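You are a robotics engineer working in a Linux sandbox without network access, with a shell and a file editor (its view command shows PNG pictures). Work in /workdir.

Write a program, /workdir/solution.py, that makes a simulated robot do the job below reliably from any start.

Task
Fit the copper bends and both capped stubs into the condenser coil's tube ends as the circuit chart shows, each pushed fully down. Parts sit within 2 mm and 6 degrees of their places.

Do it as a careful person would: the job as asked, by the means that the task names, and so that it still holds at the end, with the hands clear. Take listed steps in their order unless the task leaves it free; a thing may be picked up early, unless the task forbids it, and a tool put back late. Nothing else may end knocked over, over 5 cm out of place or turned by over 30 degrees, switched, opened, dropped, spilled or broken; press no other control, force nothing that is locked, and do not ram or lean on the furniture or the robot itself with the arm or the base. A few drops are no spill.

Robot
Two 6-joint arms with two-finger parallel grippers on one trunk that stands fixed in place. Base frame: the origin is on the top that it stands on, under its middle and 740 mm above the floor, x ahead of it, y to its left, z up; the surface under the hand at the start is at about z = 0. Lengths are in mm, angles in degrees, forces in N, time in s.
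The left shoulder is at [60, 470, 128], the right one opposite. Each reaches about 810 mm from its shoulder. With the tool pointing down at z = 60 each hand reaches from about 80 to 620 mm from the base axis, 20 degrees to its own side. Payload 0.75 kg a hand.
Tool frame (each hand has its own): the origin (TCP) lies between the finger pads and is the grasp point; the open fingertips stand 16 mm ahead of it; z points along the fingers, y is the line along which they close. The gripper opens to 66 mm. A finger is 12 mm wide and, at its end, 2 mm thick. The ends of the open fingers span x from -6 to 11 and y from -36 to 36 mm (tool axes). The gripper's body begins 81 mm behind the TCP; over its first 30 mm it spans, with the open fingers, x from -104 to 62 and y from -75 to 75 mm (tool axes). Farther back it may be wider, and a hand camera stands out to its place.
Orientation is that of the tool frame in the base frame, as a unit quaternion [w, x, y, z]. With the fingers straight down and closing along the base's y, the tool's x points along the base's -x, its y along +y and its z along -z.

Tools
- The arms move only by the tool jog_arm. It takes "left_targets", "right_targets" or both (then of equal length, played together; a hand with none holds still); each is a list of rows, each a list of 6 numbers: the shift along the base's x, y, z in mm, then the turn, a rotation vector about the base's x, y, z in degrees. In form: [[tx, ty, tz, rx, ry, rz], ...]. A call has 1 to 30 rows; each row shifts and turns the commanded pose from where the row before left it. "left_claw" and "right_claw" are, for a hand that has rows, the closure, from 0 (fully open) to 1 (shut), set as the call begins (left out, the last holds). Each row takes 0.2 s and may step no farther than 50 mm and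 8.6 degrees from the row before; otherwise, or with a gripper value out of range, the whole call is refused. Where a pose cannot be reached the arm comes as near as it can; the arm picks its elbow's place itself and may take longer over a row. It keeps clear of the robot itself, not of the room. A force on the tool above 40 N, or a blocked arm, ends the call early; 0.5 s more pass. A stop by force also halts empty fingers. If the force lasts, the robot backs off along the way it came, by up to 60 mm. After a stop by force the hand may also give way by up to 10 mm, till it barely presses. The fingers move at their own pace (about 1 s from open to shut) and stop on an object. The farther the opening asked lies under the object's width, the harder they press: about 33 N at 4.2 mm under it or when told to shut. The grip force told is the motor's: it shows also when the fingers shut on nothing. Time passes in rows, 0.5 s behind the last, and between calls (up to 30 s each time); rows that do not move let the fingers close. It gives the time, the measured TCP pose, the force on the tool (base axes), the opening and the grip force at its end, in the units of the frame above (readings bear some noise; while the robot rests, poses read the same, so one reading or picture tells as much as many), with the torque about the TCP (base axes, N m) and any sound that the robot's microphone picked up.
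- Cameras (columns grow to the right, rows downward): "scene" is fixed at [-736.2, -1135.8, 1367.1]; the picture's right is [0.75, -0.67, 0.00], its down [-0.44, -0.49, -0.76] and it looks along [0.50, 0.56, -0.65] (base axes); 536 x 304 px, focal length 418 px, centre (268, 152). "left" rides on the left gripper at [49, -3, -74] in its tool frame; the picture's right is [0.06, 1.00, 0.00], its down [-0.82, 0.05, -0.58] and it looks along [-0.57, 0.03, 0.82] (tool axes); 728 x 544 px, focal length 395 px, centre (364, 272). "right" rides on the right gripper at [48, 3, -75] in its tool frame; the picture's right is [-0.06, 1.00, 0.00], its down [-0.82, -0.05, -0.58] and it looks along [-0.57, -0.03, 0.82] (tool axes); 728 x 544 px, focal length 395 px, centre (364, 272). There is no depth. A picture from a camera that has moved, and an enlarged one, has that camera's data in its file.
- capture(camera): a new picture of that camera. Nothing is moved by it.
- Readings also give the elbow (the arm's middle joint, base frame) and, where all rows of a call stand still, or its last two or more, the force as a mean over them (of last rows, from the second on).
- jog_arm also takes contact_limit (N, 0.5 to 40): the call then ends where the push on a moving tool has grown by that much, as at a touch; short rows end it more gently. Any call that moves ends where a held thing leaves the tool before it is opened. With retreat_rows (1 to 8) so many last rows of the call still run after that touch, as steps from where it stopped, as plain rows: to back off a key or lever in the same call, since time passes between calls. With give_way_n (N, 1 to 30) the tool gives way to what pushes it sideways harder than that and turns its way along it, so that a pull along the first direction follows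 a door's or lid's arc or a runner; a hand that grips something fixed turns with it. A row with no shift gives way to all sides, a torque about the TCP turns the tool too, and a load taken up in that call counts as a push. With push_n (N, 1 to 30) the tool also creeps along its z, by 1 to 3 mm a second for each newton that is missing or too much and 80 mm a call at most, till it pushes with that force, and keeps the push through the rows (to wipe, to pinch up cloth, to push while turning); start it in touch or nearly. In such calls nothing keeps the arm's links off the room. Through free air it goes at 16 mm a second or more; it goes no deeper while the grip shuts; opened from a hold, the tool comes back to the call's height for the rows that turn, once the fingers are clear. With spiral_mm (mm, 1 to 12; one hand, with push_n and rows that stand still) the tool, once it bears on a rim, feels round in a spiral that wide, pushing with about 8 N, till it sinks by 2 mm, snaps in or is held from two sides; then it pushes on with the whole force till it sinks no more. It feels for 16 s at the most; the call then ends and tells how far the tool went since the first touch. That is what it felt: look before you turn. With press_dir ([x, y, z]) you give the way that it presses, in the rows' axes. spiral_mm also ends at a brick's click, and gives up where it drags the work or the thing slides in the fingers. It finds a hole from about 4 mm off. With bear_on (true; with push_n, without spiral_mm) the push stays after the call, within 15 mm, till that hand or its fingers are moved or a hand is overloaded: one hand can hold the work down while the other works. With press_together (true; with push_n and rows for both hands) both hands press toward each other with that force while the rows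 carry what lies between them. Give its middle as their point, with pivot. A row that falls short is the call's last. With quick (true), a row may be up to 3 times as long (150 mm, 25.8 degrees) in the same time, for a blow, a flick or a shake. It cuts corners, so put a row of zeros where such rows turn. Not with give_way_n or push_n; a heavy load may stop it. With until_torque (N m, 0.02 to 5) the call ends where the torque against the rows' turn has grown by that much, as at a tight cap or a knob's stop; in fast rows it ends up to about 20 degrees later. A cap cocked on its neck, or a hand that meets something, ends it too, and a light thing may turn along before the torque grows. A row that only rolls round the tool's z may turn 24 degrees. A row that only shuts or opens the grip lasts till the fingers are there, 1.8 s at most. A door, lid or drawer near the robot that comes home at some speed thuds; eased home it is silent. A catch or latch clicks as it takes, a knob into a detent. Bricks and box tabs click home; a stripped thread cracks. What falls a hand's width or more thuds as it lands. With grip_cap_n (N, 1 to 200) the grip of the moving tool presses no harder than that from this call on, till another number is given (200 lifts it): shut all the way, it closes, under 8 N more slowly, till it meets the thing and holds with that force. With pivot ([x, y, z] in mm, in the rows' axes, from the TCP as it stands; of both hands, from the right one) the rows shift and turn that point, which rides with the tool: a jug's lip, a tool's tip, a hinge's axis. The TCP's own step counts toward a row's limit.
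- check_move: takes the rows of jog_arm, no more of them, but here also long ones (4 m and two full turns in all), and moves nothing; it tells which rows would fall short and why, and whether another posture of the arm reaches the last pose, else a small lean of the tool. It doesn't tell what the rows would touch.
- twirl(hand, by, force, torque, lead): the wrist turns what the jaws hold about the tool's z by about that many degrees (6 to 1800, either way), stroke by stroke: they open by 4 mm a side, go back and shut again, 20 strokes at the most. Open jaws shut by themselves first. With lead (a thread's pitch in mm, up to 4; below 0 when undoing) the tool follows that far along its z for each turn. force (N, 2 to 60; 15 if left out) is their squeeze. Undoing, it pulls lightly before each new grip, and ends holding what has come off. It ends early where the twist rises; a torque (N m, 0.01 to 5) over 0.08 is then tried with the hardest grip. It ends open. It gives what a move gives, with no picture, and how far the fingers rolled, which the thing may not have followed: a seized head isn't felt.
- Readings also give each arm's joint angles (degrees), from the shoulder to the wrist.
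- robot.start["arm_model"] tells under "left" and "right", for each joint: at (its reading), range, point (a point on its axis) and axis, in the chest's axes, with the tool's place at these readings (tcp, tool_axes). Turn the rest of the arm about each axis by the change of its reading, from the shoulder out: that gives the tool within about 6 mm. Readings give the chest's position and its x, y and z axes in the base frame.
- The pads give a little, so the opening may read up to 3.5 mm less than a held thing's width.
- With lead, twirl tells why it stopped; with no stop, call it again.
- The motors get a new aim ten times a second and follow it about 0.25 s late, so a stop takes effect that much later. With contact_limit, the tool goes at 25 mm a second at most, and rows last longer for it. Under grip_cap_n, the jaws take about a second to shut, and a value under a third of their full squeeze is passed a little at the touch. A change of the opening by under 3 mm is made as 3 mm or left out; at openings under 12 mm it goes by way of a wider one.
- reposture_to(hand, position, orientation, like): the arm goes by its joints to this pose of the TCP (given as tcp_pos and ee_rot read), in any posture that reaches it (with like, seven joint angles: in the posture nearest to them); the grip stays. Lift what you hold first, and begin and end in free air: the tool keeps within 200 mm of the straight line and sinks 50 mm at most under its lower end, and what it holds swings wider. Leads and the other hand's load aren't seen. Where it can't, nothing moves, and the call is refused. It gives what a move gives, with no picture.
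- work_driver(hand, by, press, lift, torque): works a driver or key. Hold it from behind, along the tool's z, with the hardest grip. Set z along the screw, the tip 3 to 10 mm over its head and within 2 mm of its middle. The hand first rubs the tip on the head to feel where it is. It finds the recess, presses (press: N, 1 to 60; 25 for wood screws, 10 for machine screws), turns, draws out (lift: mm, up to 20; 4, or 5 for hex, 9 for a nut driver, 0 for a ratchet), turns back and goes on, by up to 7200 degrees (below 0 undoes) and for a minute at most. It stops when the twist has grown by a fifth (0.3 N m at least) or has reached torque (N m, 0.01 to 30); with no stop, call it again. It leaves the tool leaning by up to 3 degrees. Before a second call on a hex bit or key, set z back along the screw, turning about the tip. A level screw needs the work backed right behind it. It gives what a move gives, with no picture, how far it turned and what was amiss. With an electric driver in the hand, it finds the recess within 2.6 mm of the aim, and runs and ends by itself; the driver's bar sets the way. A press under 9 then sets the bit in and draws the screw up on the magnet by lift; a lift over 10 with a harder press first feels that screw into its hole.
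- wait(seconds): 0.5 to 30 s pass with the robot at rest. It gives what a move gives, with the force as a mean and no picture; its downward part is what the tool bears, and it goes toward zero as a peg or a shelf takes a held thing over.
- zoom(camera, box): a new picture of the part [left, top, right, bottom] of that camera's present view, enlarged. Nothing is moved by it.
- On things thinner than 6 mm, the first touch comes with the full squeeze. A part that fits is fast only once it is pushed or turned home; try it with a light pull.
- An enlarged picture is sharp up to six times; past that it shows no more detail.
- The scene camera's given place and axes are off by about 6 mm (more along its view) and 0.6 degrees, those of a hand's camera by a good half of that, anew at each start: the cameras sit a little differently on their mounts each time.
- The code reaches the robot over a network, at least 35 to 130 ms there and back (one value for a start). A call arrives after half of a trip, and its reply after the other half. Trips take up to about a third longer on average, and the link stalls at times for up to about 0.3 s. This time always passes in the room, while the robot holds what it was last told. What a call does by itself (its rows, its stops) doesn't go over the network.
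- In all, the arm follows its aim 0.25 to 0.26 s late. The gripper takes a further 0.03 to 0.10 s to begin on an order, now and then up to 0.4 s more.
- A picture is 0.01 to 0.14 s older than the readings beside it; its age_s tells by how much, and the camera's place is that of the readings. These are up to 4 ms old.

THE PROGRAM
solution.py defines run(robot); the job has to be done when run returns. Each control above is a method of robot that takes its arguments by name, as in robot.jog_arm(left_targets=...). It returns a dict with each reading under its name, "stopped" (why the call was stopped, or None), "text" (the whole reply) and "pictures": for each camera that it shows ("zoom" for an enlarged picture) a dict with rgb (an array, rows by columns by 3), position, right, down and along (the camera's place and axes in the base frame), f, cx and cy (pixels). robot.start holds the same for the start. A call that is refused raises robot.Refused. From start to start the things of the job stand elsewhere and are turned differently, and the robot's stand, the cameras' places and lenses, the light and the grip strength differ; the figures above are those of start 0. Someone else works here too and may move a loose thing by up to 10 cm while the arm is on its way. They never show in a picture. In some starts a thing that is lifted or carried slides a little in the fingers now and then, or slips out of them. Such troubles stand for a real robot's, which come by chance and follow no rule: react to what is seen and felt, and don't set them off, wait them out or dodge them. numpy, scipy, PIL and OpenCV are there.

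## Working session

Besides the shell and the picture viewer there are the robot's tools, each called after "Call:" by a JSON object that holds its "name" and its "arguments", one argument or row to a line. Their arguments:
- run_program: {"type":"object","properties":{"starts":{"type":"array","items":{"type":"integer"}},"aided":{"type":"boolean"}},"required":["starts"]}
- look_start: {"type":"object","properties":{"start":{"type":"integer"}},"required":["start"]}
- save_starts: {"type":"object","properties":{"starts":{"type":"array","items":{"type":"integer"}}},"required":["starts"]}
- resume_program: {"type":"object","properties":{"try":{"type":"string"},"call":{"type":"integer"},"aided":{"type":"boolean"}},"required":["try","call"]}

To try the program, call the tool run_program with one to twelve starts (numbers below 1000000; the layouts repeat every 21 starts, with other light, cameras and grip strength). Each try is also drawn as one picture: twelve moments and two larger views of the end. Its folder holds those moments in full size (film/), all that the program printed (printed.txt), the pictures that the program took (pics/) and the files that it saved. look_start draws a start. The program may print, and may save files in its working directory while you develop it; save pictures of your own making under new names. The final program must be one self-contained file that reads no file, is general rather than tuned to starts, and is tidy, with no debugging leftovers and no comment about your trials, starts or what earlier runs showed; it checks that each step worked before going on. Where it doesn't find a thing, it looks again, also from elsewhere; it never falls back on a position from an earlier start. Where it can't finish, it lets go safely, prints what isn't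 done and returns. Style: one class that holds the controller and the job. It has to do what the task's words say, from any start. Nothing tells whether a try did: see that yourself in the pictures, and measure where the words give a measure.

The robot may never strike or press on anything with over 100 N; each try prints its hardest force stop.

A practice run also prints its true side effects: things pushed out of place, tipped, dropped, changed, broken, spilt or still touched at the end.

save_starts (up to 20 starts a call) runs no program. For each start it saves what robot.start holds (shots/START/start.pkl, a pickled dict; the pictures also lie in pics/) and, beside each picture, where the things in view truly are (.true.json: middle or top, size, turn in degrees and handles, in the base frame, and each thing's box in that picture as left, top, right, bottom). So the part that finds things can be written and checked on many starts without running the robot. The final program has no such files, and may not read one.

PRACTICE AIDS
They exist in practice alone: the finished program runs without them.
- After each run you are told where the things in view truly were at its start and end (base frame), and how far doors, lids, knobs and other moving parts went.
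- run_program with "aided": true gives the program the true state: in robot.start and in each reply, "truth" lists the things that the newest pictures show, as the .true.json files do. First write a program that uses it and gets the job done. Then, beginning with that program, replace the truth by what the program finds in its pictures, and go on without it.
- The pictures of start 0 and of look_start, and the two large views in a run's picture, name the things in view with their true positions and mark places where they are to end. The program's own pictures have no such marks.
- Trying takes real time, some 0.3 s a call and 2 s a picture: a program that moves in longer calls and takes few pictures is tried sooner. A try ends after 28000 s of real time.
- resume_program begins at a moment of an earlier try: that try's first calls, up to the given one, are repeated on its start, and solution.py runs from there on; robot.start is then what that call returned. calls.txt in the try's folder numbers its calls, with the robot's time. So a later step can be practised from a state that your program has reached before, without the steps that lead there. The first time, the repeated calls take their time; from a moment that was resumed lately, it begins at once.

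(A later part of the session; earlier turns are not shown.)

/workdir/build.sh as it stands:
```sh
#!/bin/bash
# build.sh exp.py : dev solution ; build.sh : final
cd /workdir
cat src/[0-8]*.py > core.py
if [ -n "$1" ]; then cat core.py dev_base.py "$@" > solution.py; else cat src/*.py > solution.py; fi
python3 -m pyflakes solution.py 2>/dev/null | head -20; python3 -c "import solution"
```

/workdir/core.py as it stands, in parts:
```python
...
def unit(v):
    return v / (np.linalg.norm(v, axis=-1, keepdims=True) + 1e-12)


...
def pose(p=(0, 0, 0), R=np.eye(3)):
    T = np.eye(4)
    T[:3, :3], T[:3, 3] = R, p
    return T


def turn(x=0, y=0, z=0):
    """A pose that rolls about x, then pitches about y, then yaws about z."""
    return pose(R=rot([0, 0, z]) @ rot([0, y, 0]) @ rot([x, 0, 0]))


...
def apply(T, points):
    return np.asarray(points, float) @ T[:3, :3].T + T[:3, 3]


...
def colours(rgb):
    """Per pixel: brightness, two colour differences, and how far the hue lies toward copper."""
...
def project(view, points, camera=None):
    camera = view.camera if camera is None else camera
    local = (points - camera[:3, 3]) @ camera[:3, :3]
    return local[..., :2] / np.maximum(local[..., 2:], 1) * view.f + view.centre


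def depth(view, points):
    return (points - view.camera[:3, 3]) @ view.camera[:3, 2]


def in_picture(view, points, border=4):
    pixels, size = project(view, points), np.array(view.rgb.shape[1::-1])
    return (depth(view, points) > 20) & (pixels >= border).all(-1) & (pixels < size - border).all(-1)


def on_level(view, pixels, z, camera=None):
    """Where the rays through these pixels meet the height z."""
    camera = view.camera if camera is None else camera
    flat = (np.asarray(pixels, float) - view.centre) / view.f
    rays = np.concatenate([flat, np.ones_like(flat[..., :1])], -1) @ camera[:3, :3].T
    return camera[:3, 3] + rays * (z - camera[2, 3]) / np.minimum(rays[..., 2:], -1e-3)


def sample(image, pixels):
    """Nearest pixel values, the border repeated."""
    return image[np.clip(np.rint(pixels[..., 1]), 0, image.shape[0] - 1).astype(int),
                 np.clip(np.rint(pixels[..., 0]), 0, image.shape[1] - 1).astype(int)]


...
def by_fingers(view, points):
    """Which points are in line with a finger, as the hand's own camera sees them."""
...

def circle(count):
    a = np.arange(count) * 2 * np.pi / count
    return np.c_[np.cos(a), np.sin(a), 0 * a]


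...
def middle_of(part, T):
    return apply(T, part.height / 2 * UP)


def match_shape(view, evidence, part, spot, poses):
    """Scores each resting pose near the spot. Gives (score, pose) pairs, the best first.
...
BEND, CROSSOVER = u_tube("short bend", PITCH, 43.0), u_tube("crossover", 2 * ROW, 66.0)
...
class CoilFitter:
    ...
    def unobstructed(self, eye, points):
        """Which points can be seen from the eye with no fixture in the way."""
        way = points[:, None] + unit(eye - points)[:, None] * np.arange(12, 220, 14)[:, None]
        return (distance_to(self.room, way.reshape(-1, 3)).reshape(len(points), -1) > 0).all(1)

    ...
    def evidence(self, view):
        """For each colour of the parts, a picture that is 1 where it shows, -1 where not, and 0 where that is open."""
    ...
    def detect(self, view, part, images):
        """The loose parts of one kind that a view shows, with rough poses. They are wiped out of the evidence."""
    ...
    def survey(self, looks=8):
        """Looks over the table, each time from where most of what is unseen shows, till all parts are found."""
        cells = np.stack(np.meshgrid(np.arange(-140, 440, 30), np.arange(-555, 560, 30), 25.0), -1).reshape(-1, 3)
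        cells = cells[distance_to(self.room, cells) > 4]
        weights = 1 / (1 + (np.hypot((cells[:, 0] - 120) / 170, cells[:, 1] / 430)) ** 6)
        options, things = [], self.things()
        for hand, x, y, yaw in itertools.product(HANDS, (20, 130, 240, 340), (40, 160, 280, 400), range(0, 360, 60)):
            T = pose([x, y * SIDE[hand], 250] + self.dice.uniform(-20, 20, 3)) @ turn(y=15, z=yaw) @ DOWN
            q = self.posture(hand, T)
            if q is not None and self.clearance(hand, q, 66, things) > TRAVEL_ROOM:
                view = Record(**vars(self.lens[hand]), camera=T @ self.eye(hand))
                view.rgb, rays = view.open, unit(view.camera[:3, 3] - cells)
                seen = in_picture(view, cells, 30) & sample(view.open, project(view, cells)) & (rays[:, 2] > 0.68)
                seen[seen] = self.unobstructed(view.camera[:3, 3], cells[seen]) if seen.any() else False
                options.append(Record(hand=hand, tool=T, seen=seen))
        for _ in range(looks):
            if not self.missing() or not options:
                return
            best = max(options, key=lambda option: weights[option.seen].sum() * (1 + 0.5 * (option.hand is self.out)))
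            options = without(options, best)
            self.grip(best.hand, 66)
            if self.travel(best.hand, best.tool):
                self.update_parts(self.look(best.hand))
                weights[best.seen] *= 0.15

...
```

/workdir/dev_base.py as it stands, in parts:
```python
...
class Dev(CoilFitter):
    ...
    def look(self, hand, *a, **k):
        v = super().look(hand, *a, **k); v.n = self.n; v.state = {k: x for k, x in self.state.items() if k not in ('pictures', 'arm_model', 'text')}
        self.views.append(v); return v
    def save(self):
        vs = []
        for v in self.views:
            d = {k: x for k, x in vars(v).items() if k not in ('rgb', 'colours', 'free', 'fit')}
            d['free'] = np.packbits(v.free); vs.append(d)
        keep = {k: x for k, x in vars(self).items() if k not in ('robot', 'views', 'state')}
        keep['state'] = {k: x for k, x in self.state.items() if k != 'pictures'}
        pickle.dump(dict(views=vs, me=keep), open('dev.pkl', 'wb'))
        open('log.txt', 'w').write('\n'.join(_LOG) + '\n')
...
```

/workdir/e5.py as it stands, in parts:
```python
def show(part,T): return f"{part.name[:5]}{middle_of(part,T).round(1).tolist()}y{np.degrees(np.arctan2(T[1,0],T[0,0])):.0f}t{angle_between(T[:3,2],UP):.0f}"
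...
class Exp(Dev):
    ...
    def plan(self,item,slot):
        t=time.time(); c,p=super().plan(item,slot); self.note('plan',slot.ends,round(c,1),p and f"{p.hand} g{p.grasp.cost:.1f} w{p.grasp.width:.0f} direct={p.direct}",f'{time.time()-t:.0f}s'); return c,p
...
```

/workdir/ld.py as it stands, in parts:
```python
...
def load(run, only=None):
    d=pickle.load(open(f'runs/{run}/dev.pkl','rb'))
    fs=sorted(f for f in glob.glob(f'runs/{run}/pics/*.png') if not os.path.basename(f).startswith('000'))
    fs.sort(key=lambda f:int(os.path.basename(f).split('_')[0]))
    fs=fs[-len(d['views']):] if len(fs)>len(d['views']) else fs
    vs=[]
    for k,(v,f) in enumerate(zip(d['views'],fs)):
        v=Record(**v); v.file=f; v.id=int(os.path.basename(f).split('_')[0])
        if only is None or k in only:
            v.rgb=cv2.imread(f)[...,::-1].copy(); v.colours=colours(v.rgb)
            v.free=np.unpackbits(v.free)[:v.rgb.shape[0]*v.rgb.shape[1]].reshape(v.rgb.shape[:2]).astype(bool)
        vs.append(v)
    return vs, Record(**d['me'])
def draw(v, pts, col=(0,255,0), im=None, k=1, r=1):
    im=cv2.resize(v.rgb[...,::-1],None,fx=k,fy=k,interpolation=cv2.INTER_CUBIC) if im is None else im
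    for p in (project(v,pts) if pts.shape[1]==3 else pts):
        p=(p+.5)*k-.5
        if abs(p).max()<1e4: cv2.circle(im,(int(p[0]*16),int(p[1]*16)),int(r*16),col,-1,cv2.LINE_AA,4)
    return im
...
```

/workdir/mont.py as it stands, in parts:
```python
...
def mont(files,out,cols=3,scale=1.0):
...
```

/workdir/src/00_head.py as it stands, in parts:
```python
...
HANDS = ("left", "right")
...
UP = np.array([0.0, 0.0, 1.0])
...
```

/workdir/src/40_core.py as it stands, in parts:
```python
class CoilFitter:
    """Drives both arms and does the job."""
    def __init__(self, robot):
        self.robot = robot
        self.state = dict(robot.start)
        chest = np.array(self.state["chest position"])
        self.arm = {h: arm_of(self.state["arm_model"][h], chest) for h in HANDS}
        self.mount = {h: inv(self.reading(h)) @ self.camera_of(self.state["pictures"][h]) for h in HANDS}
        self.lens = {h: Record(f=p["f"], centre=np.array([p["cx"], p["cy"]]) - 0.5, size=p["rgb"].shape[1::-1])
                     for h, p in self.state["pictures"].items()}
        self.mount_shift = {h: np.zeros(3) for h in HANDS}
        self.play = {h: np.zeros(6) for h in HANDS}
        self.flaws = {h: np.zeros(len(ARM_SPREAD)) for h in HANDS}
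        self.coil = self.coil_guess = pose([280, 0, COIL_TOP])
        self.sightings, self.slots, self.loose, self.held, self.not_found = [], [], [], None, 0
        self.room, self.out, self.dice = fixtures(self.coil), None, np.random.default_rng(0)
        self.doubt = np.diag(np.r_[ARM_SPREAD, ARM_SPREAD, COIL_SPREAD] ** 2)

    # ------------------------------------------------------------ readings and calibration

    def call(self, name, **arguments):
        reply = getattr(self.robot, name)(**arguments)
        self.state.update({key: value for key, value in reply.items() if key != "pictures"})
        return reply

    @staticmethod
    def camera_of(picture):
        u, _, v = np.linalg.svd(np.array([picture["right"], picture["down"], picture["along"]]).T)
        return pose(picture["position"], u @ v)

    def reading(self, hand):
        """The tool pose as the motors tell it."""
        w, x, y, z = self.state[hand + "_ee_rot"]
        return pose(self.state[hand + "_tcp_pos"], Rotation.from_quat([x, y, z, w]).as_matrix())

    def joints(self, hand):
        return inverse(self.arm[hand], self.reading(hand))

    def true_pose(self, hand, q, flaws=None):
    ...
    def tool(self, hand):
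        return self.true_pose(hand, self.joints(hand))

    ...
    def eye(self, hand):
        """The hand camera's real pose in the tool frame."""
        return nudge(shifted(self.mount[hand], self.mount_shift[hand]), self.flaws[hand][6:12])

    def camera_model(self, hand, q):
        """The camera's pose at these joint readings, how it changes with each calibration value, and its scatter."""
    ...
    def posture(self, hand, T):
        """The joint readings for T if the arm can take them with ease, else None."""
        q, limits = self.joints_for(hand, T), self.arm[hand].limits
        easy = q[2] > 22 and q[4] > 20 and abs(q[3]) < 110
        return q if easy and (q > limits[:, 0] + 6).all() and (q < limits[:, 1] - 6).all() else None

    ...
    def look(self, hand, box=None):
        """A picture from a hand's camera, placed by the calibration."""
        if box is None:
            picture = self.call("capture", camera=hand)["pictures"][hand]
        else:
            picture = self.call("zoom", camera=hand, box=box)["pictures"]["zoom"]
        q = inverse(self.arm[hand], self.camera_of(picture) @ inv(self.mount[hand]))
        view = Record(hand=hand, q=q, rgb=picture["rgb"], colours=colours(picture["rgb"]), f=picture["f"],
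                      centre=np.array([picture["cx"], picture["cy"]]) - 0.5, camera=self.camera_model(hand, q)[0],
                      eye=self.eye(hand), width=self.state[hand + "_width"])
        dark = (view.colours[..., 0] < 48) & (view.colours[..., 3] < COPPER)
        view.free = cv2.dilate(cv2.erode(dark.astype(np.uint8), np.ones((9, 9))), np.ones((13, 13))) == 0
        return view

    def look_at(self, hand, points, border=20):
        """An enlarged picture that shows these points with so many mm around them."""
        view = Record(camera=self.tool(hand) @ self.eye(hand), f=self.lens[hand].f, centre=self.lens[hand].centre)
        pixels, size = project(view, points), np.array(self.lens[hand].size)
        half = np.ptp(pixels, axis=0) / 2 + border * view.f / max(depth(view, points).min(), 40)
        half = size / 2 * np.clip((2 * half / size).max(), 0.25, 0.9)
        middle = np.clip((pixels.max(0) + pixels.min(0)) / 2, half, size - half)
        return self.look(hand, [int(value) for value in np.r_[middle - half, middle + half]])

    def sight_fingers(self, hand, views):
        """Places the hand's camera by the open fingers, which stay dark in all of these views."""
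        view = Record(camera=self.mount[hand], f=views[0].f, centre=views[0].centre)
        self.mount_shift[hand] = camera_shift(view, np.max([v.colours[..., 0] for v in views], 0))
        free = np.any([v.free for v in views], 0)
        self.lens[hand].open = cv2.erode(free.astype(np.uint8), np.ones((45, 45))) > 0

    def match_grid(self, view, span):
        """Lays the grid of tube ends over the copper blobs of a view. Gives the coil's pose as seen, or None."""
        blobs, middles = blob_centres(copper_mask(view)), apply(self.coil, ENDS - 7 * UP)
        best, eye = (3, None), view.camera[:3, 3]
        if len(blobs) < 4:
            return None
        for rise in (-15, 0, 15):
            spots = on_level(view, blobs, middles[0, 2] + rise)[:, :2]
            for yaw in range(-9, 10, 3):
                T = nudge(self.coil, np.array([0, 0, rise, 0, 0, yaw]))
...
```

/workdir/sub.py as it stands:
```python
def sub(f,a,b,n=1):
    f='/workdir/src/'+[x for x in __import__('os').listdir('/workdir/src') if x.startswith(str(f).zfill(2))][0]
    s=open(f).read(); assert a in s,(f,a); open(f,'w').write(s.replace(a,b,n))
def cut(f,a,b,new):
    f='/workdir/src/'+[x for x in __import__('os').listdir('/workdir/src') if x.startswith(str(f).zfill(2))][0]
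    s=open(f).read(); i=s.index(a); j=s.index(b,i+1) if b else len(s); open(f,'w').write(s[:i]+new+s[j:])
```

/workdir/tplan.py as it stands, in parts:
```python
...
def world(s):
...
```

View /workdir/runs/014_start29/film.png

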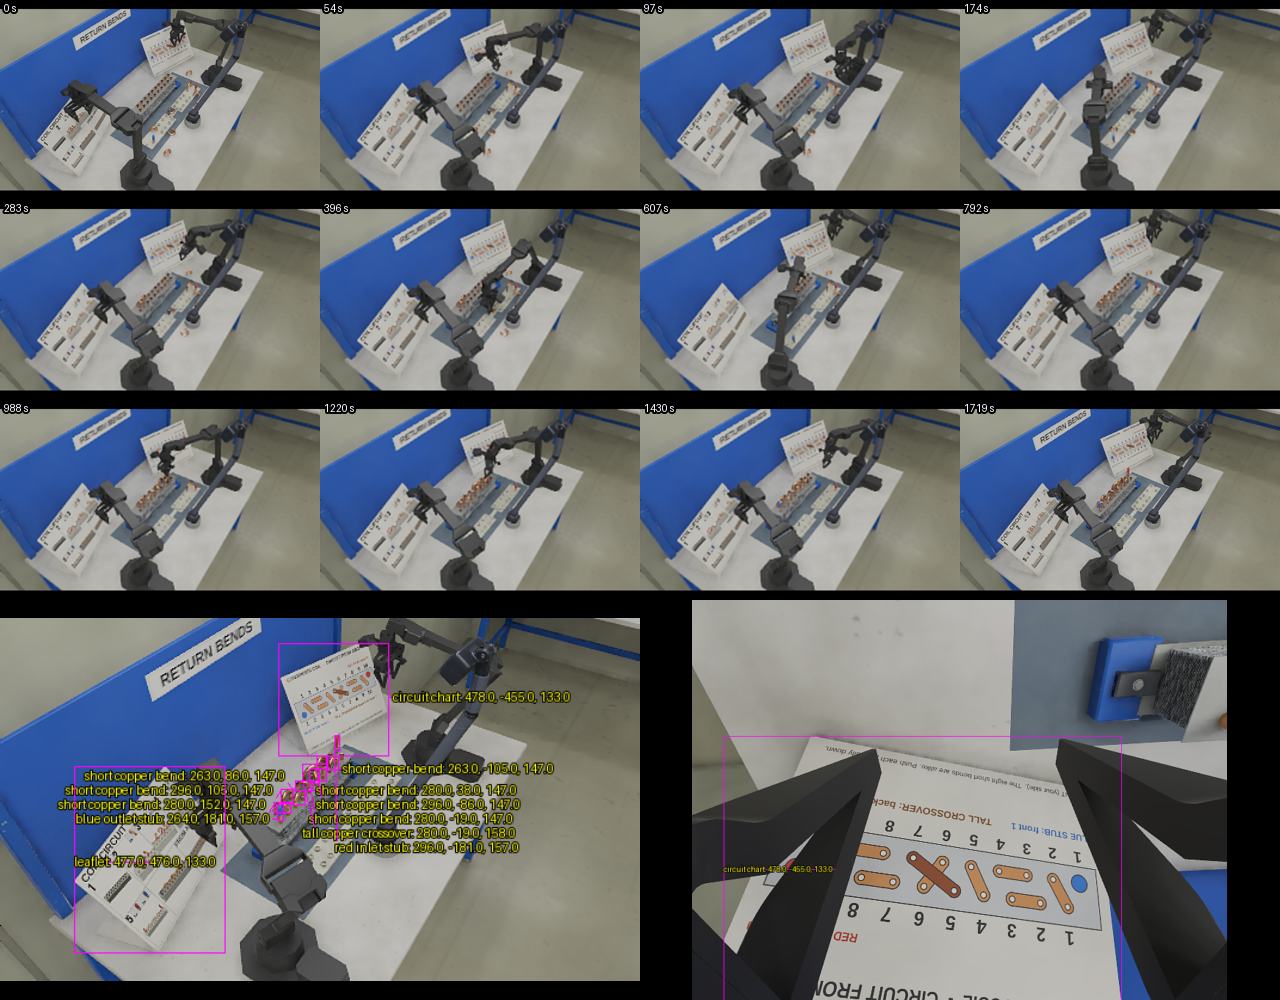

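```bash
cd /workdir && python3 - <<'E'
from ld import *
vs,me=load('014_start29',[])
seen={}
for v in vs:
    for t in v.state.get('truth') or []:
        if 'bend' in t['name'] and t['centre'][2]<100: seen.setdefault(tuple(map(int,t['centre'])),[]).append(v.n)
for k,n in seen.items(): print(k,n[:3],n[-1],len(n))
E
grep -v -E ' hold True| inspect True| pick True| proud [01]| plan .*direct=True| insert True| home True' runs/014_start25/log.txt runs/014_start39/log.txt -h| cut -c1-200
```

```text
(11, 278, 22) [3, 5, 7] 65 24
(65, 136, 6) [3, 5, 7] 129 37
(163, 191, 32) [3, 5, 7] 99 31
(246, -401, 22) [3, 5, 7] 492 123
(87, -219, 27) [3, 5, 7] 425 107
(157, -2, 10) [3, 5, 7] 196 56
(37, -131, 22) [12, 22, 25] 341 75
(331, 80, 22) [25, 55, 107] 848 84
(-3, 98, 6) [133, 136, 140] 183 16
(-4, 99, 6) [190, 191, 196] 279 20
(157, -3, 44) [206] 206 1
(9, -198, 60) [208] 208 1
(9, -203, 6) [216, 217, 220] 220 3
(8, -204, 43) [226] 226 1
(-39, 175, 45) [229] 229 1
(-37, 176, 22) [239, 240, 243] 243 3
(-2, 100, 41) [288] 288 1
(29, 108, 67) [291] 291 1
(22, 105, 22) [301, 302, 305] 305 3
(28, -134, 59) [353] 353 1
(29, -136, 22) [362, 363, 366] 366 3
27 58s bearings True 10 [279.6, 48.3, 137.0] [-1.3, 0.8, -0.8, 2.0, -0.2, -1.7, 0.2, 0.2, -0.1, -0.1, -0.5, -0.0] [1.9, 0.7, -0.4, -5.0, -0.3, 0.9, 0.6, 0.5, -0.3, -0.2, -0.0, -0.1]
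29 62s chart True [(10, 1), (11, 12), (2, 3), (13, 4), (5, 15), (16, 17), (7, 8), (18, 9), (14, 6), (0,), (19,)]
39 87s survey missing 0 red s[115.6, -215.3, 41.0]y0t0 cross[159.3, -205.1, 49.4]y90t15 short[196.0, 81.6, 6.4]y60t90 short[8.1, -114.3, 20.5]y50t0 short[136.5, -85.8, 30.5]y110t0 short[225.9, -91.5, 
62 121s  push True [0.2, 1.6, 17.4] 5N[-0.4, 0.8, 3.6]F4 6N[0.2, -0.4, 0.7]F14 10N[0.2, -0.4, 0.7]F13
98 182s  push True [0.0, 0.2, 17.9] 5N[-1.2, -0.4, 0.4]F15 10N[-1.2, -0.4, 0.4]F13
132 238s  push True [-1.3, -1.5, 18.5] 5N[-0.9, -0.7, 9.6]F10 6N[-0.3, -1.1, 1.0]F16 10N[-0.2, -1.2, 0.9]F10
172 304s  push True [-0.6, 0.3, 17.7] 5N[-0.6, -0.4, 0.7]F8 10N[-0.5, -0.6, 0.6]F14
189 329s plan (5, 15) 26.8 left g2.5 w51 direct=False 2s
204 361s  press 3 from [9.8, 147.9, 18.4] to [8.9, 147.3, 9.2] F [-0.7, -0.8, 4.6] w 49.5
207 366s put_down short[27.5, 136.6, 9.4]y60t90
211 368s plan (5, 15) 10.3 right g2.5 w51 direct=False 4s
217 392s pick False short[29.5, 139.1, 6.8]y60t94 v217 n1 [None] best[] w 63.0 False
221 404s inspect False short[29.5, 139.1, 6.8]y60t94 v221 n0 [] best[] 
235 438s survey missing 0 red s[115.6, -215.3, 41.0]y0t0 cross[163.0, -214.1, 49.4]y-90t15 short[8.1, -114.3, 20.5]y50t0 short[135.1, -86.6, 30.5]y100t0 short[225.9, -91.5, 20.5]y60t0 short[32.1, 227.
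239 441s plan (5, 15) 13.4 left g2.5 w51 direct=False 4s
251 461s  hold False [0.0, 0.0, 0.0, 0.0, 0.0, 0.0] v251 n36 [(63, 0.29)] best[(92, 0.44)] short[28.4, 234.3, 38.0]y57t92 TRUE[25.0, 230.0, 38.0]y61t91
253 470s  hold False [0.0, 0.0, 0.0, 0.0, 0.0, 0.0] v253 n36 [(81, 0.36)] best[(81, 0.36)] short[9.5, 222.7, 64.2]y59t2 TRUE[9.0, 218.0, 62.0]y58t3
256 476s  press 3 from [6.7, 226.9, 6.3] to [6.7, 226.4, 3.0] F [4.2, 3.3, 6.0] w 49.7
259 480s put_down short[6.7, 226.4, 24.5]y60t0
280 512s  push True [-0.0, 1.3, 18.7] 5N[0.5, -1.3, 0.9]F9 10N[0.5, -1.4, 0.9]F15
315 568s  push True [-0.0, 0.2, 17.8] 5N[-0.3, -0.2, 0.0]F8 10N[-0.1, 0.3, -0.0]F12
333 597s plan (7, 8) 11.0 right g4.7 w13 direct=False 4s
349 629s  press 3 from [291.6, -281.3, 7.0] to [292.1, -280.5, 0.1] F [-0.2, -1.3, 8.0] w 11.7
352 633s put_down short[292.1, -280.6, 21.6]y60t0
374 670s  push True [-0.5, -0.1, 18.2] 5N[0.7, 0.7, 10.7]F9 6N[0.6, -0.2, 0.6]F7 10N[0.6, 0.0, 0.7]F15
407 725s  push True [0.0, -0.2, 17.3] 5N[0.2, 1.7, 9.0]F6 6N[0.3, 1.0, -0.1]F4 10N[0.4, 1.3, -0.1]F16
419 743s survey missing 0 red s[115.0, -212.7, 41.0]y0t0 cross[163.5, -211.5, 42.0]y90t0 blue [117.0, 314.2, 41.0]y0t0
443 786s  push True [-0.3, 0.8, 18.8] 5N[-0.5, 2.9, 10.5]F8 6N[-0.3, 1.6, 0.3]F5 10N[-0.2, 2.0, 0.3]F14
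457 809s survey missing 0 red s[112.6, -212.7, 41.0]y0t0 blue [117.0, 314.2, 41.0]y0t0
472 878s  coil False None [(44, 1.0)]
477 901s  push True [-0.2, 0.0, 18.2] 5N[-0.1, 0.8, 1.7]F3 10N[0.7, 0.1, 0.5]F12
488 918s survey missing 0 red s[112.6, -212.7, 41.0]y0t0
504 957s  coil False None [(42, 0.89)]
512 969s  push True [-0.1, 1.3, 18.3] 5N[1.8, 0.7, 0.2]F12 10N[2.0, 0.8, 0.1]F13
524 987s survey missing 0 
525 993s END []
27 58s bearings True 10 [285.6, 48.5, 137.0] [-1.2, 0.5, -0.7, 1.8, -2.0, 1.1, 1.0, -0.1, 0.0, -0.0, -0.1, 0.0] [-0.1, -0.1, 0.0, -0.2, -1.3, -1.2, 0.8, -0.3, -0.1, 0.1, -0.5, 0.1]
29 63s chart True [(10, 1), (11, 12), (2, 3), (13, 4), (5, 15), (16, 17), (7, 8), (18, 9), (14, 6), (0,), (19,)]
57 124s survey missing 1 short[135.2, -134.2, 34.7]y90t15 short[233.4, -35.3, 20.5]y80t0 short[97.5, 46.3, 20.5]y140t0 short[80.4, 207.4, 20.5]y170t0 short[167.3, 299.5, 30.5]y110t0 cross[167.9, -213.
81 176s  push False [-0.3, -1.9, 20.6] 5N[1.5, -6.5, 11.3]F7
90 187s  push True [-0.3, 0.3, 18.0] 5N[-0.7, -0.4, 2.5]F5 10N[1.7, -1.3, -1.8]F10
125 251s  push True [0.6, -0.0, 17.0] 5N[0.9, -2.1, 13.9]F8 6N[0.4, -1.6, 4.5]F10 7N[-0.4, -4.0, 1.5]F10 10N[0.1, -4.7, 1.1]F15
162 311s  push True [0.1, 0.4, 17.2] 5N[1.4, -1.7, 10.9]F10 6N[0.9, -0.5, 0.4]F13 10N[0.9, -0.5, 0.4]F14
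178 333s plan (13, 4) 25.0 left g4.0 w13 direct=False 3s
193 366s  press 3 from [15.7, 126.8, 13.6] to [15.5, 126.0, 7.9] F [-1.7, -0.4, 8.3] w 11.2
196 369s put_down short[34.0, 115.1, 7.9]y60t90
200 373s plan (13, 4) 10.4 left g2.5 w51 direct=False 6s
216 414s  press 3 from [12.3, 119.0, 6.2] to [12.1, 116.9, 1.2] F [2.8, 5.1, 6.4] w 49.5
219 417s put_down short[12.1, 117.1, 22.7]y30t0
244 460s  push True [0.4, 1.3, 17.1] 5N[0.8, -1.1, 0.1]F9 10N[1.0, -1.2, -0.1]F13
282 523s  push True [1.6, -1.6, 21.7] 5N[3.6, -4.9, 10.7]F8 6N[2.2, -1.2, -0.3]F13 10N[1.9, -1.7, -0.5]F13
299 549s plan (16, 17) 9.0 left g2.5 w51 direct=False 4s
319 587s  REACH FAILED left [37.1, -121.8, 29.8] [-3.2, 2.5, -3.5, 1.1, 0.3, -0.2]
320 589s  press 3 from [28.2, -121.8, 3.5] to [28.5, -126.7, 1.3] F [1.0, 3.3, 4.1] w 49.5
323 593s put_down short[28.5, -126.4, 22.8]y-61t1
349 638s  push True [0.2, 0.6, 19.2] 5N[0.7, 0.8, 1.8]F5 10N[2.1, 1.3, 1.2]F13
382 689s  push False [0.2, 0.2, 18.0] 5N[1.7, 2.6, 11.3]F9
388 697s  push True [-0.3, -0.5, 17.0] 5N[1.7, 0.6, 1.0]F7 10N[1.9, 0.9, 1.1]F14
405 726s survey missing 0 cross[161.1, -217.4, 42.0]y80t0 blue [124.0, 312.3, 41.0]y0t0 red s[121.5, -212.1, 41.0]y0t0 short[249.1, -289.2, 20.5]y70t0
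425 756s  push True [-0.1, -0.1, 18.1] 5N[2.1, 0.8, 0.8]F9 10N[2.3, 1.2, 0.8]F14
438 774s survey missing 0 cross[161.1, -217.4, 42.0]y80t0 blue [124.0, 312.3, 41.0]y0t0 red s[121.5, -212.1, 41.0]y0t0
460 811s  push False [0.8, 0.1, 20.2] 5N[3.8, 6.9, 11.9]F12
465 818s  push True [-0.2, 0.0, 18.9] 5N[0.3, 0.6, 0.4]F10 10N[0.4, 0.8, 0.5]F15
479 844s survey missing 0 blue [124.0, 312.3, 41.0]y0t0 red s[121.5, -212.1, 41.0]y0t0
504 904s  push True [0.4, 1.2, 17.2] 5N[0.9, -0.4, 4.4]F4 6N[1.1, -0.5, -0.3]F12 10N[1.1, -0.5, -0.3]F15
516 923s survey missing 0 red s[121.5, -212.1, 41.0]y0t0
532 962s  coil False None [(38, 1.0)]
540 975s  push True [-0.6, 0.8, 20.4] 5N[0.4, 0.7, 0.7]F16 10N[0.4, 0.7, 0.7]F15
552 993s survey missing 0 
553 999s END []
```

```bash
cd /workdir && cat > t21.py <<'E'
from ld import *
vs,me=load('014_start29',[])
m=CoilFitter.__new__(CoilFitter); m.__dict__.update(vars(me))
P=pose([332,83,0.5])@turn(z=-71); pts=apply(P,BEND.line)
good=[]
for k,v in enumerate(vs):
    v.rgb=np.zeros((544,728,3),np.uint8)
    ins=in_picture(v,pts).mean(); un=m.unobstructed(v.camera[:3,3],pts).mean()
    if ins>0.5 and un>0.3 and v.f<500: good.append(k); print(k,v.n,v.hand,v.camera[:3,3],ins,un,project(v,pts).mean(0))
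vs,me=load('014_start29',good[:6])
mont([draw(vs[k],pts[::6],r=1) for k in good[:6]],'tmp/o.png',3,0.65)
print(m.arm)
E
python3 t21.py
```

```text
10 25 right [366.49 -83.   269.13] 1.0 1.0 [55.88 57.02]
19 55 left [373.36  34.84 312.55] 1.0 1.0 [300.04 183.24]
31 107 left [295.96 168.99 262.47] 1.0 0.7049180327868853 [438.39  80.51]
45 161 right [ 390.5  -144.48  338.25] 1.0 1.0 [ 81.72 210.53]
85 349 right [343.24 -47.25 267.46] 0.7540983606557377 1.0 [175.46  33.02]
92 372 right [344.88 -46.87 266.97] 0.7868852459016393 1.0 [178.03  35.41]
102 413 right [ 373.31 -136.94  337.13] 1.0 1.0 [ 78.39 184.25]
107 432 right [ 302.83 -150.1   267.02] 1.0 0.7540983606557377 [332.28 242.1 ]
119 485 right [368.72 -34.79 313.12] 1.0 1.0 [199.86 191.47]
120 488 right [ 292.96 -465.56  222.33] 1.0 0.4918032786885246 [113.5  522.98]
132 538 left [386.49 269.85 337.32] 1.0 1.0 [586.96 202.51]
140 567 left [362.76 295.46 351.15] 1.0 1.0 [619.96 170.16]
142 574 right [ 354.67 -315.59  328.99] 1.0 1.0 [208.58 496.88]
161 652 left [355.12 287.81 343.59] 1.0 1.0 [626.   155.91]
164 661 left [373.48  49.2  337.59] 1.0 1.0 [318.89 179.03]
178 722 left [364.99 179.64 341.47] 1.0 1.0 [486.32 166.45]
194 787 left [356.58  50.35 327.59] 1.0 1.0 [313.25 154.42]
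199 806 left [268.37 285.75 348.87] 1.0 0.4262295081967213 [642.94  55.75]
202 816 right [ 360.24 -172.28  340.29] 1.0 1.0 [ 35.15 165.48]
209 841 left [289.33 270.33 351.04] 1.0 0.7704918032786885 [621.61  70.27]
210 844 left [388.26  36.67 315.31] 1.0 1.0 [298.52 199.  ]
{'left': namespace(shoulder=array([ 60. , 470. , 128.2]), upper=np.float64(305.8696617842312), fore=np.float64(300.03303151486506), hand=np.float64(199.7197286198837), limits=array([[-175.  ,  175.  ],
       [ -92.79,   81.21],
       [  -9.21,  166.79],
       [-175.  ,  175.  ],
       [-105.  ,  126.  ],
       [-175.  ,  175.  ]])), 'right': namespace(shoulder=array([  60. , -470. ,  128.2]), upper=np.float64(305.9042333803179), fore=np.float64(300.0110997946576), hand=np.float64(199.71852693228035), limits=array([[-175.  ,  175.  ],
       [ -92.77,   81.23],
       [  -9.23,  166.77],
       [-175.  ,  175.  ],
       [-105.  ,  126.  ],
       [-175.  ,  175.  ]]))}
```

View /workdir/tmp/o.png

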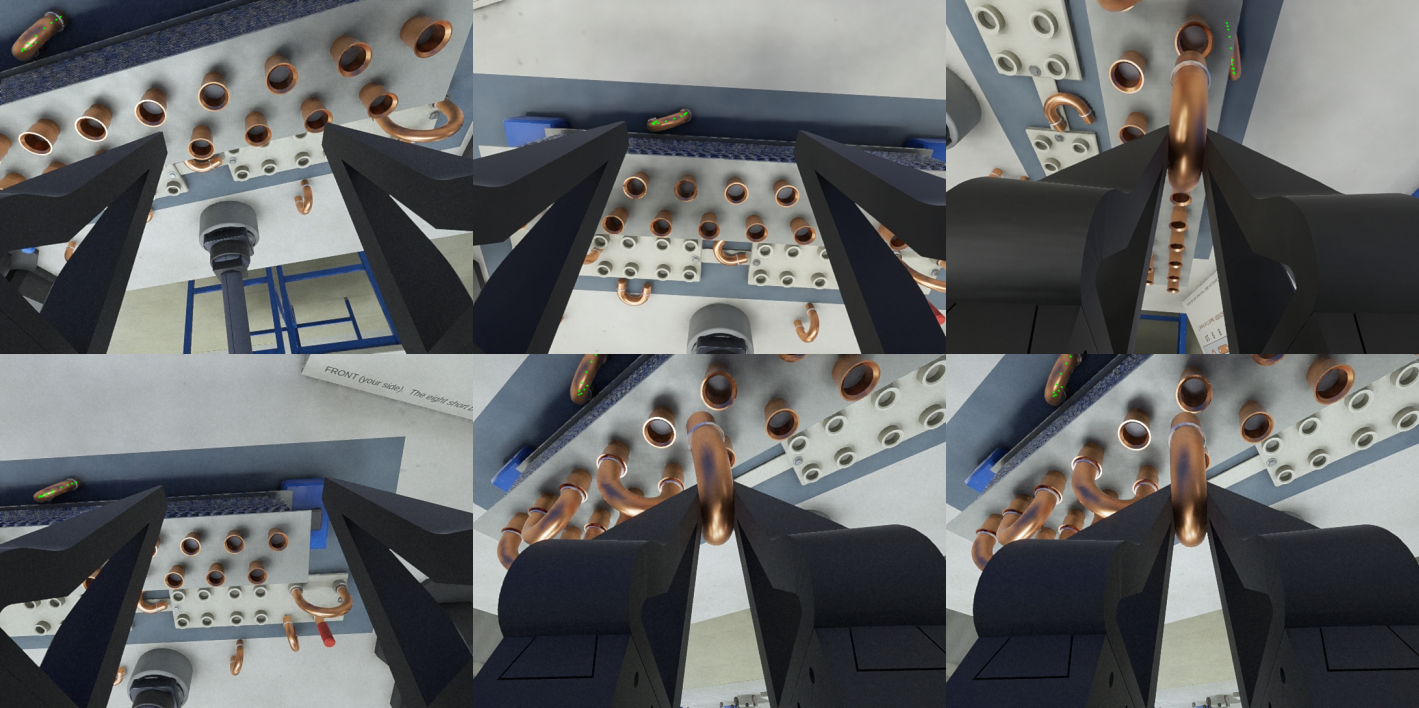

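```bash
cd /workdir && cat > t22.py <<'E'
from ld import *
ks=[19,45,102,119,132,164,194,210]
vs,me=load('014_start29',ks)
m=CoilFitter.__new__(CoilFitter); m.__dict__.update(vars(me)); m.slots=[]
P=pose([332,83,0.5])@turn(z=-71); pts=apply(P,BEND.line); ims=[]
for k in ks:
    v=vs[k]; im=m.evidence(v); c=project(v,pts).mean(0).astype(int); sl=np.s_[max(0,c[1]-40):c[1]+40,max(0,c[0]-60):c[0]+60]
    a=v.rgb[sl][...,::-1]; b=np.dstack([(im['copper'][sl]*127+128).astype(np.uint8)]*3)
    ims.append(cv2.resize(np.vstack([a,b]),(360,480),interpolation=cv2.INTER_NEAREST))
    r=match_shape(v,im,BEND,np.array([332,83,0.]),BEND.resting)[0]
    print(k,(im['copper'][sl]>0).sum()*(depth(v,pts).mean()/v.f)**2,r[0],middle_of(BEND,r[1]),[ (middle_of(BEND,i.pose).round(0).tolist(),round(i.quality,2)) for i in m.detect(v,BEND,im) if i.pose[0,3]>280])
mont(ims,'tmp/o.png',4,1)
E
python3 t22.py
```

```text
19 516.6169949725288 0.5643139481544495 [328.16  86.69  20.5 ] []
45 602.9874733891966 0.5295926332473755 [332.68  78.16  24.72] []
102 581.9698532786207 0.4940544664859772 [332.38  78.28  24.72] []
119 535.0212892900415 0.5439600348472595 [329.16  90.22  20.5 ] []
132 691.014047067713 0.5483773350715637 [330.51  83.73  24.72] []
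164 504.77178534522403 0.5585808157920837 [329.42  86.67  20.5 ] []
194 496.8816667335964 0.51302170753479 [331.14  82.48  24.72] []
210 488.6959756297512 0.4585595428943634 [331.59  84.76  24.72] []
```

View /workdir/tmp/o.png

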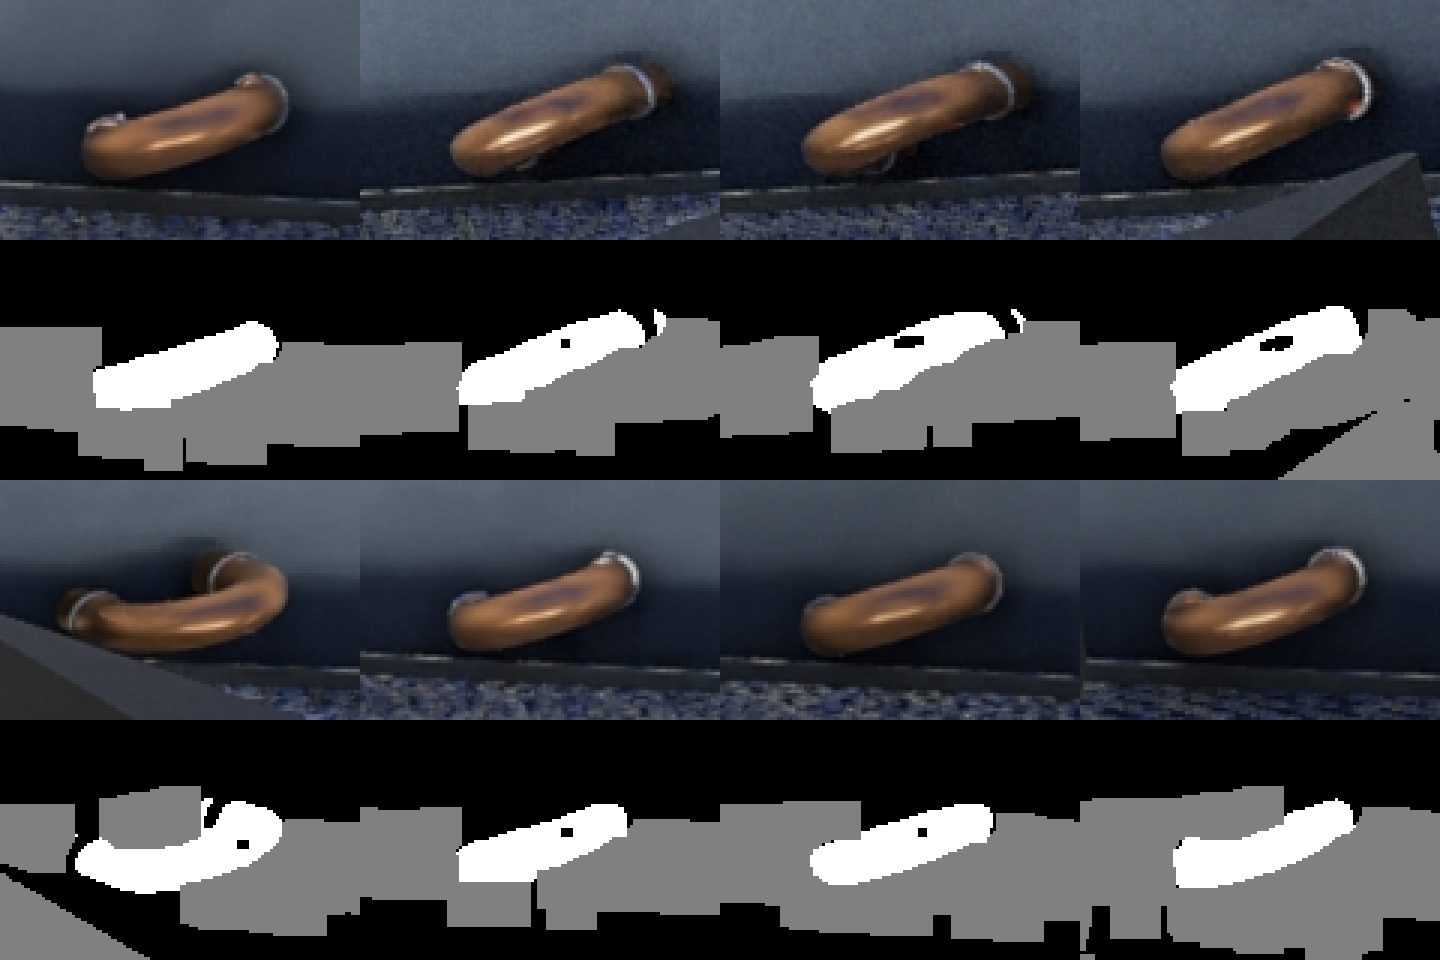

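```bash
cd /workdir && cat > t23.py <<'E'
from ld import *
import time
def finger_mask(view):
    h,w=view.rgb.shape[:2]
    flat=(np.stack(np.meshgrid(np.arange(2,w,4),np.arange(2,h,4)),-1)-view.centre)/view.f
    pts=apply(view.camera,np.dstack([flat,np.ones(flat.shape[:2])]).reshape(-1,3)*100)
    m=by_fingers(view,pts).reshape(flat.shape[:2])
    return cv2.resize(m.astype(np.uint8),(w,h))
ims=[]
for run,ks in (('014_start29',[19,45,1]),('014_start39',[0,15,22])):
  vs,me=load(run,ks)
  for k in ks:
    v=vs[k]; t=time.time(); m=finger_mask(v); print(time.time()-t,v.width,v.f)
    im=v.rgb[...,::-1].copy(); cv2.drawContours(im,cv2.findContours(m,cv2.RETR_LIST,cv2.CHAIN_APPROX_NONE)[0],-1,(0,255,0),1); ims.append(im)
mont(ims,'tmp/o.png',3,.65)
E
python3 t23.py
```

```text
0.13841009140014648 66.0 394.6
0.08164429664611816 66.0 394.6
0.0780329704284668 66.0 394.6
0.0691075325012207 66.0 394.6
0.06551384925842285 66.0 394.6
0.07079577445983887 66.0 1578.4
```

View /workdir/tmp/o.png

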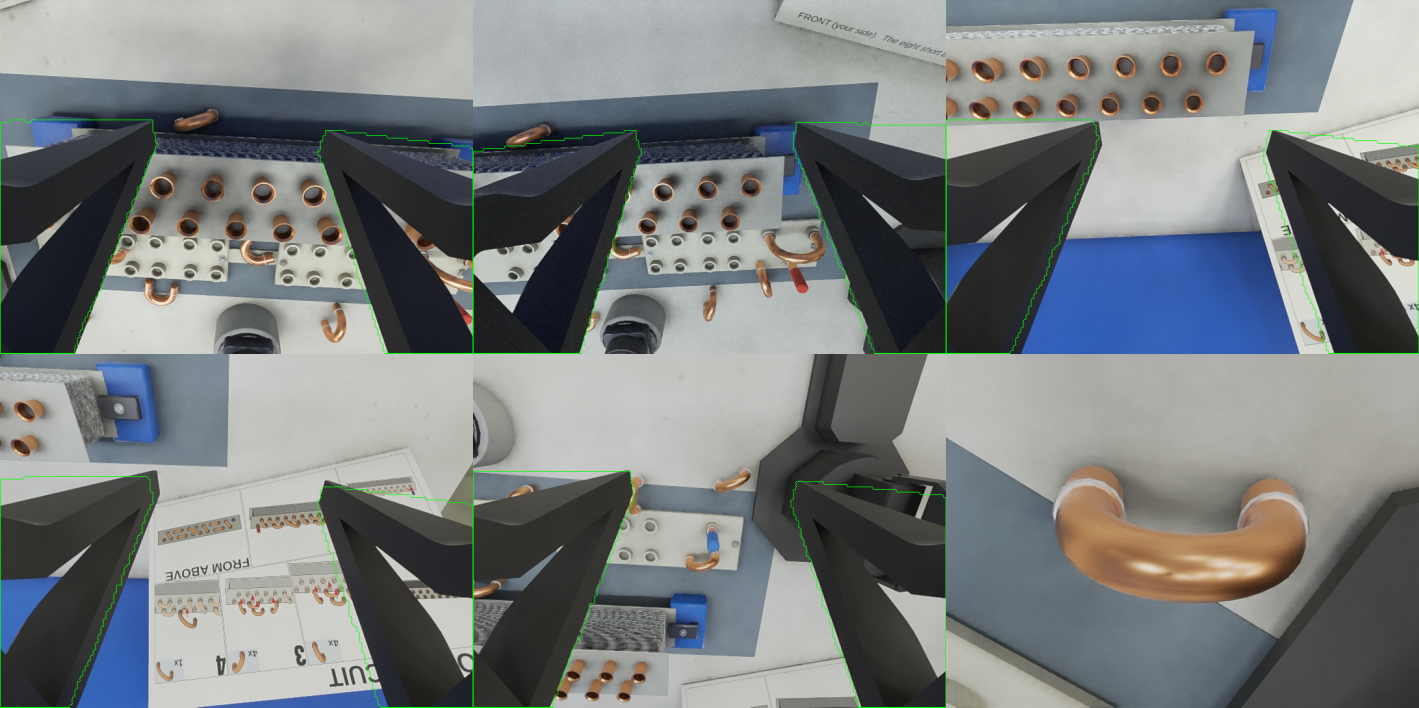

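```bash
cd /workdir && PYTHONPATH=. python3 - <<'E'
from sub import *
sub('20','''def circle(count):''','''def beside_fingers(view):
    """Which pixels of a hand camera's picture aren't taken up by the fingers."""
    height, width = view.rgb.shape[:2]
    flat = (np.stack(np.meshgrid(np.arange(4, width, 8), np.arange(4, height, 8)), -1) - view.centre) / view.f
    covered = by_fingers(view, apply(view.camera, np.dstack([flat, np.ones(flat.shape[:2])]).reshape(-1, 3)))
    return cv2.resize(covered.reshape(flat.shape[:2]).astype(np.float32), (width, height)) < 0.05


def circle(count):''')
cut('40','        dark = (view.colours','        return view','''        view.free = beside_fingers(view)
''')
cut('40','        free = np.any([v.free','\n    def match_grid','')
sub('50','''                view = Record(**vars(self.lens[hand]), camera=T @ self.eye(hand))
                view.rgb, rays = view.open, unit(view.camera[:3, 3] - cells)
                seen = in_picture(view, cells, 30) & sample(view.open, project(view, cells)) & (rays[:, 2] > 0.68)
                seen[seen] = self.unobstructed(view.camera[:3, 3], cells[seen]) if seen.any() else False
''','''                view = Record(**vars(self.lens[hand]), camera=T @ self.eye(hand), eye=self.eye(hand), width=54)
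                seen = in_picture(view, cells, 30) & (unit(view.camera[:3, 3] - cells)[:, 2] > 0.68)
                if seen.any():
                    seen[seen] = self.unobstructed(view.camera[:3, 3], cells[seen]) & ~by_fingers(view, cells[seen])
''')
sub('20','''    pixels, size = project(view, points), np.array(view.rgb.shape[1::-1])
    return (depth(view, points) > 20) & (pixels >= border).all(-1) & (pixels < size - border).all(-1)''','''    pixels = project(view, points)
    return (depth(view, points) > 20) & (pixels >= border).all(-1) & (pixels < view.size - border).all(-1)''')
sub('40','''        self.lens = {h: Record(f=p["f"], centre=np.array([p["cx"], p["cy"]]) - 0.5, size=p["rgb"].shape[1::-1])
                     for h, p in self.state["pictures"].items()}
''','''        self.lens = {h: self.lens_of(self.state["pictures"][h]) for h in HANDS}
''')
sub('40','''    def reading(self, hand):''','''    @staticmethod
    def lens_of(picture):
        return {"f": picture["f"], "centre": np.array([picture["cx"], picture["cy"]]) - 0.5,
                "size": np.array(picture["rgb"].shape[1::-1])}

    def reading(self, hand):''')
cut('40','        view = Record(hand=hand, q=q','        view.free','''        view = Record(hand=hand, q=q, rgb=picture["rgb"], colours=colours(picture["rgb"]), **self.lens_of(picture),
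                      camera=self.camera_model(hand, q)[0], eye=self.eye(hand), width=self.state[hand + "_width"])
''')
sub('40','''        view = Record(camera=self.tool(hand) @ self.eye(hand), f=self.lens[hand].f, centre=self.lens[hand].centre)
        pixels, size = project(view, points), np.array(self.lens[hand].size)
''','''        view = Record(camera=self.tool(hand) @ self.eye(hand), **self.lens[hand])
        pixels, size = project(view, points), view.size
''')
sub('40','Record(camera=self.mount[hand], f=views[0].f, centre=views[0].centre)','Record(camera=self.mount[hand], **self.lens[hand])')
sub('50','Record(**vars(self.lens[hand]), camera','Record(**self.lens[hand], camera')
sub('20','''    height, width = view.rgb.shape[:2]
''','''    width, height = view.size
''')
s=open('ld.py').read()
s=s.replace("            v.free=np.unpackbits(v.free)[:v.rgb.shape[0]*v.rgb.shape[1]].reshape(v.rgb.shape[:2]).astype(bool)\n","            v.size=np.array(v.rgb.shape[1::-1]); v.free=beside_fingers(v)\n")
open('ld.py','w').write(s)
s=open('dev_base.py').read()
s=s.replace("            d['free'] = np.packbits(v.free); vs.append(d)","            vs.append(d)")
s=s.replace("        self.views.append(v); return v","""        self.views.append(v)
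        if len(self.views)>12:
            for k in ('rgb','colours','free'): vars(self.views[-13]).pop(k,None)
        return v""")
open('dev_base.py','w').write(s)
E
./build.sh e5.py; python3 t22.py; python3 - <<'E'
from ld import *
for run,k in (('014_start29',1),('014_start39',0),('014_start25',0),('012_start24',0)):
    vs,me=load(run,[k]); v=vs[k]
    for col in (330,400):
        r=np.flatnonzero(v.colours[300:,col,3]<-0.2)
        if len(r): print(run,on_level(v,[col,300+r[0]],0),me.coil[:3,3])
E
cat > t24.py <<'E'
from tplan import *
me=world(8); slot=me.slots[7]
for s in me.slots[:7]: s.filled=True
for c,yaw,tilt in (((331,80,21.5),-71,0),((331,-19,21.5),90,0),((345,0,21.5),0,0),((345,0,6.35),30,90),((345,0,6.35),-90,90),((345,0,6.35),90,90),((350,150,6.35),180,90),((380,0,6.35),0,90)):
    it=Record(part=BEND,pose=pose(c)@turn(x=tilt,z=yaw)@pose(-21.5*UP),quality=1,failures=0); me.loose=[it]
    t=time.time(); cost,p=me.plan(it,slot)
    print(show(it),round(cost,1),p and (p.hand,p.grasp.cost,p.grasp.width,p.direct,(it.pose@p.grasp.tool)[:3,2].round(2),me.posture(p.hand,it.pose@p.grasp.tool)),round(time.time()-t))
E
python3 t24.py
```

```text
19 599.8234019100004 0.8117284178733826 [329.51  84.16  20.5 ] [([330.0, 83.0, 20.0], np.float64(0.71))]
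45 565.9903948281802 0.5355458855628967 [330.84  83.03  20.5 ] []
102 694.8256424364245 0.7197777032852173 [332.61  79.73  24.72] [([333.0, 81.0, 25.0], np.float64(0.59))]
119 554.5630343085327 0.6156661510467529 [330.08  87.28  20.5 ] [([331.0, 88.0, 20.0], np.float64(0.54))]
132 316.17152153569884 0.31557780504226685 [329.57  82.64  20.5 ] []
164 582.2398059950392 0.7835832238197327 [330.77  84.18  20.5 ] [([331.0, 84.0, 20.0], np.float64(0.64))]
194 595.5962264953208 0.8088173866271973 [330.76  84.18  20.5 ] [([331.0, 83.0, 20.0], np.float64(0.7))]
210 613.9036353001277 0.8095429539680481 [331.62  83.51  24.72] [([331.0, 85.0, 25.0], np.float64(0.68))]
014_start29 [641.43 122.5    0.  ] [281.27   3.63 137.  ]
014_start29 [636.69 219.69   0.  ] [281.27   3.63 137.  ]
014_start39 [1221.14  398.37    0.  ] [286.    48.97 137.  ]
014_start39 [1171.42  551.9     0.  ] [286.    48.97 137.  ]
short[331, 80, 22]y-71t0 12.0 ('left', np.float64(5.5), 12.7, False, array([-0.72, -0.22, -0.66]), array([-39.84,  63.11,  45.42, -39.6 , 100.19,   3.12])) 3
short[331, -19, 22]y90t0 12.8 ('right', np.float64(5.5), 12.7, False, array([-0.75,  0.41, -0.52]), array([ 40.26,  66.2 ,  44.26,  52.98,  96.06, 135.54])) 2
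short[345, 0, 22]y0t0 5.5 ('right', np.float64(2.928571428571429), 12.7, True, array([-0.24,  0.17, -0.96]), array([51.86, 57.68, 43.99, 17.44, 79.46, 49.71])) 0
short[345, 0, 6]y30t90 19.3 ('right', np.float64(5.833333333333333), 12.7, False, array([-0.45,  0.38, -0.8 ]), array([ 45.9 ,  64.65,  41.68,  37.12,  79.16, 101.17])) 2
short[345, 0, 6]y-90t90 27.1 ('right', np.float64(4.8), 12.7, False, array([-0.4 ,  0.07, -0.91]), array([49.47, 65.67, 35.08, 20.52, 91.86, 57.86])) 3
short[345, 0, 6]y90t90 19.8 ('right', np.float64(5.833333333333333), 12.7, False, array([-0.56,  0.2 , -0.8 ]), array([46.  , 65.81, 39.41, 32.8 , 91.4 , 37.61])) 3
short[350, 150, 6]y180t90 27.2 ('left', np.float64(5.629490431504989), 12.7, False, array([-0.23,  0.08, -0.97]), array([-43.07,  43.29,  74.53,  -5.63,  75.16, -21.  ])) 2
short[380, 0, 6]y0t90 25.1 ('right', np.float64(4.0), 12.7, False, array([ 0.  ,  0.34, -0.94]), array([ 50.33,  54.27,  55.31,  15.32,  55.74, -46.7 ])) 3
```

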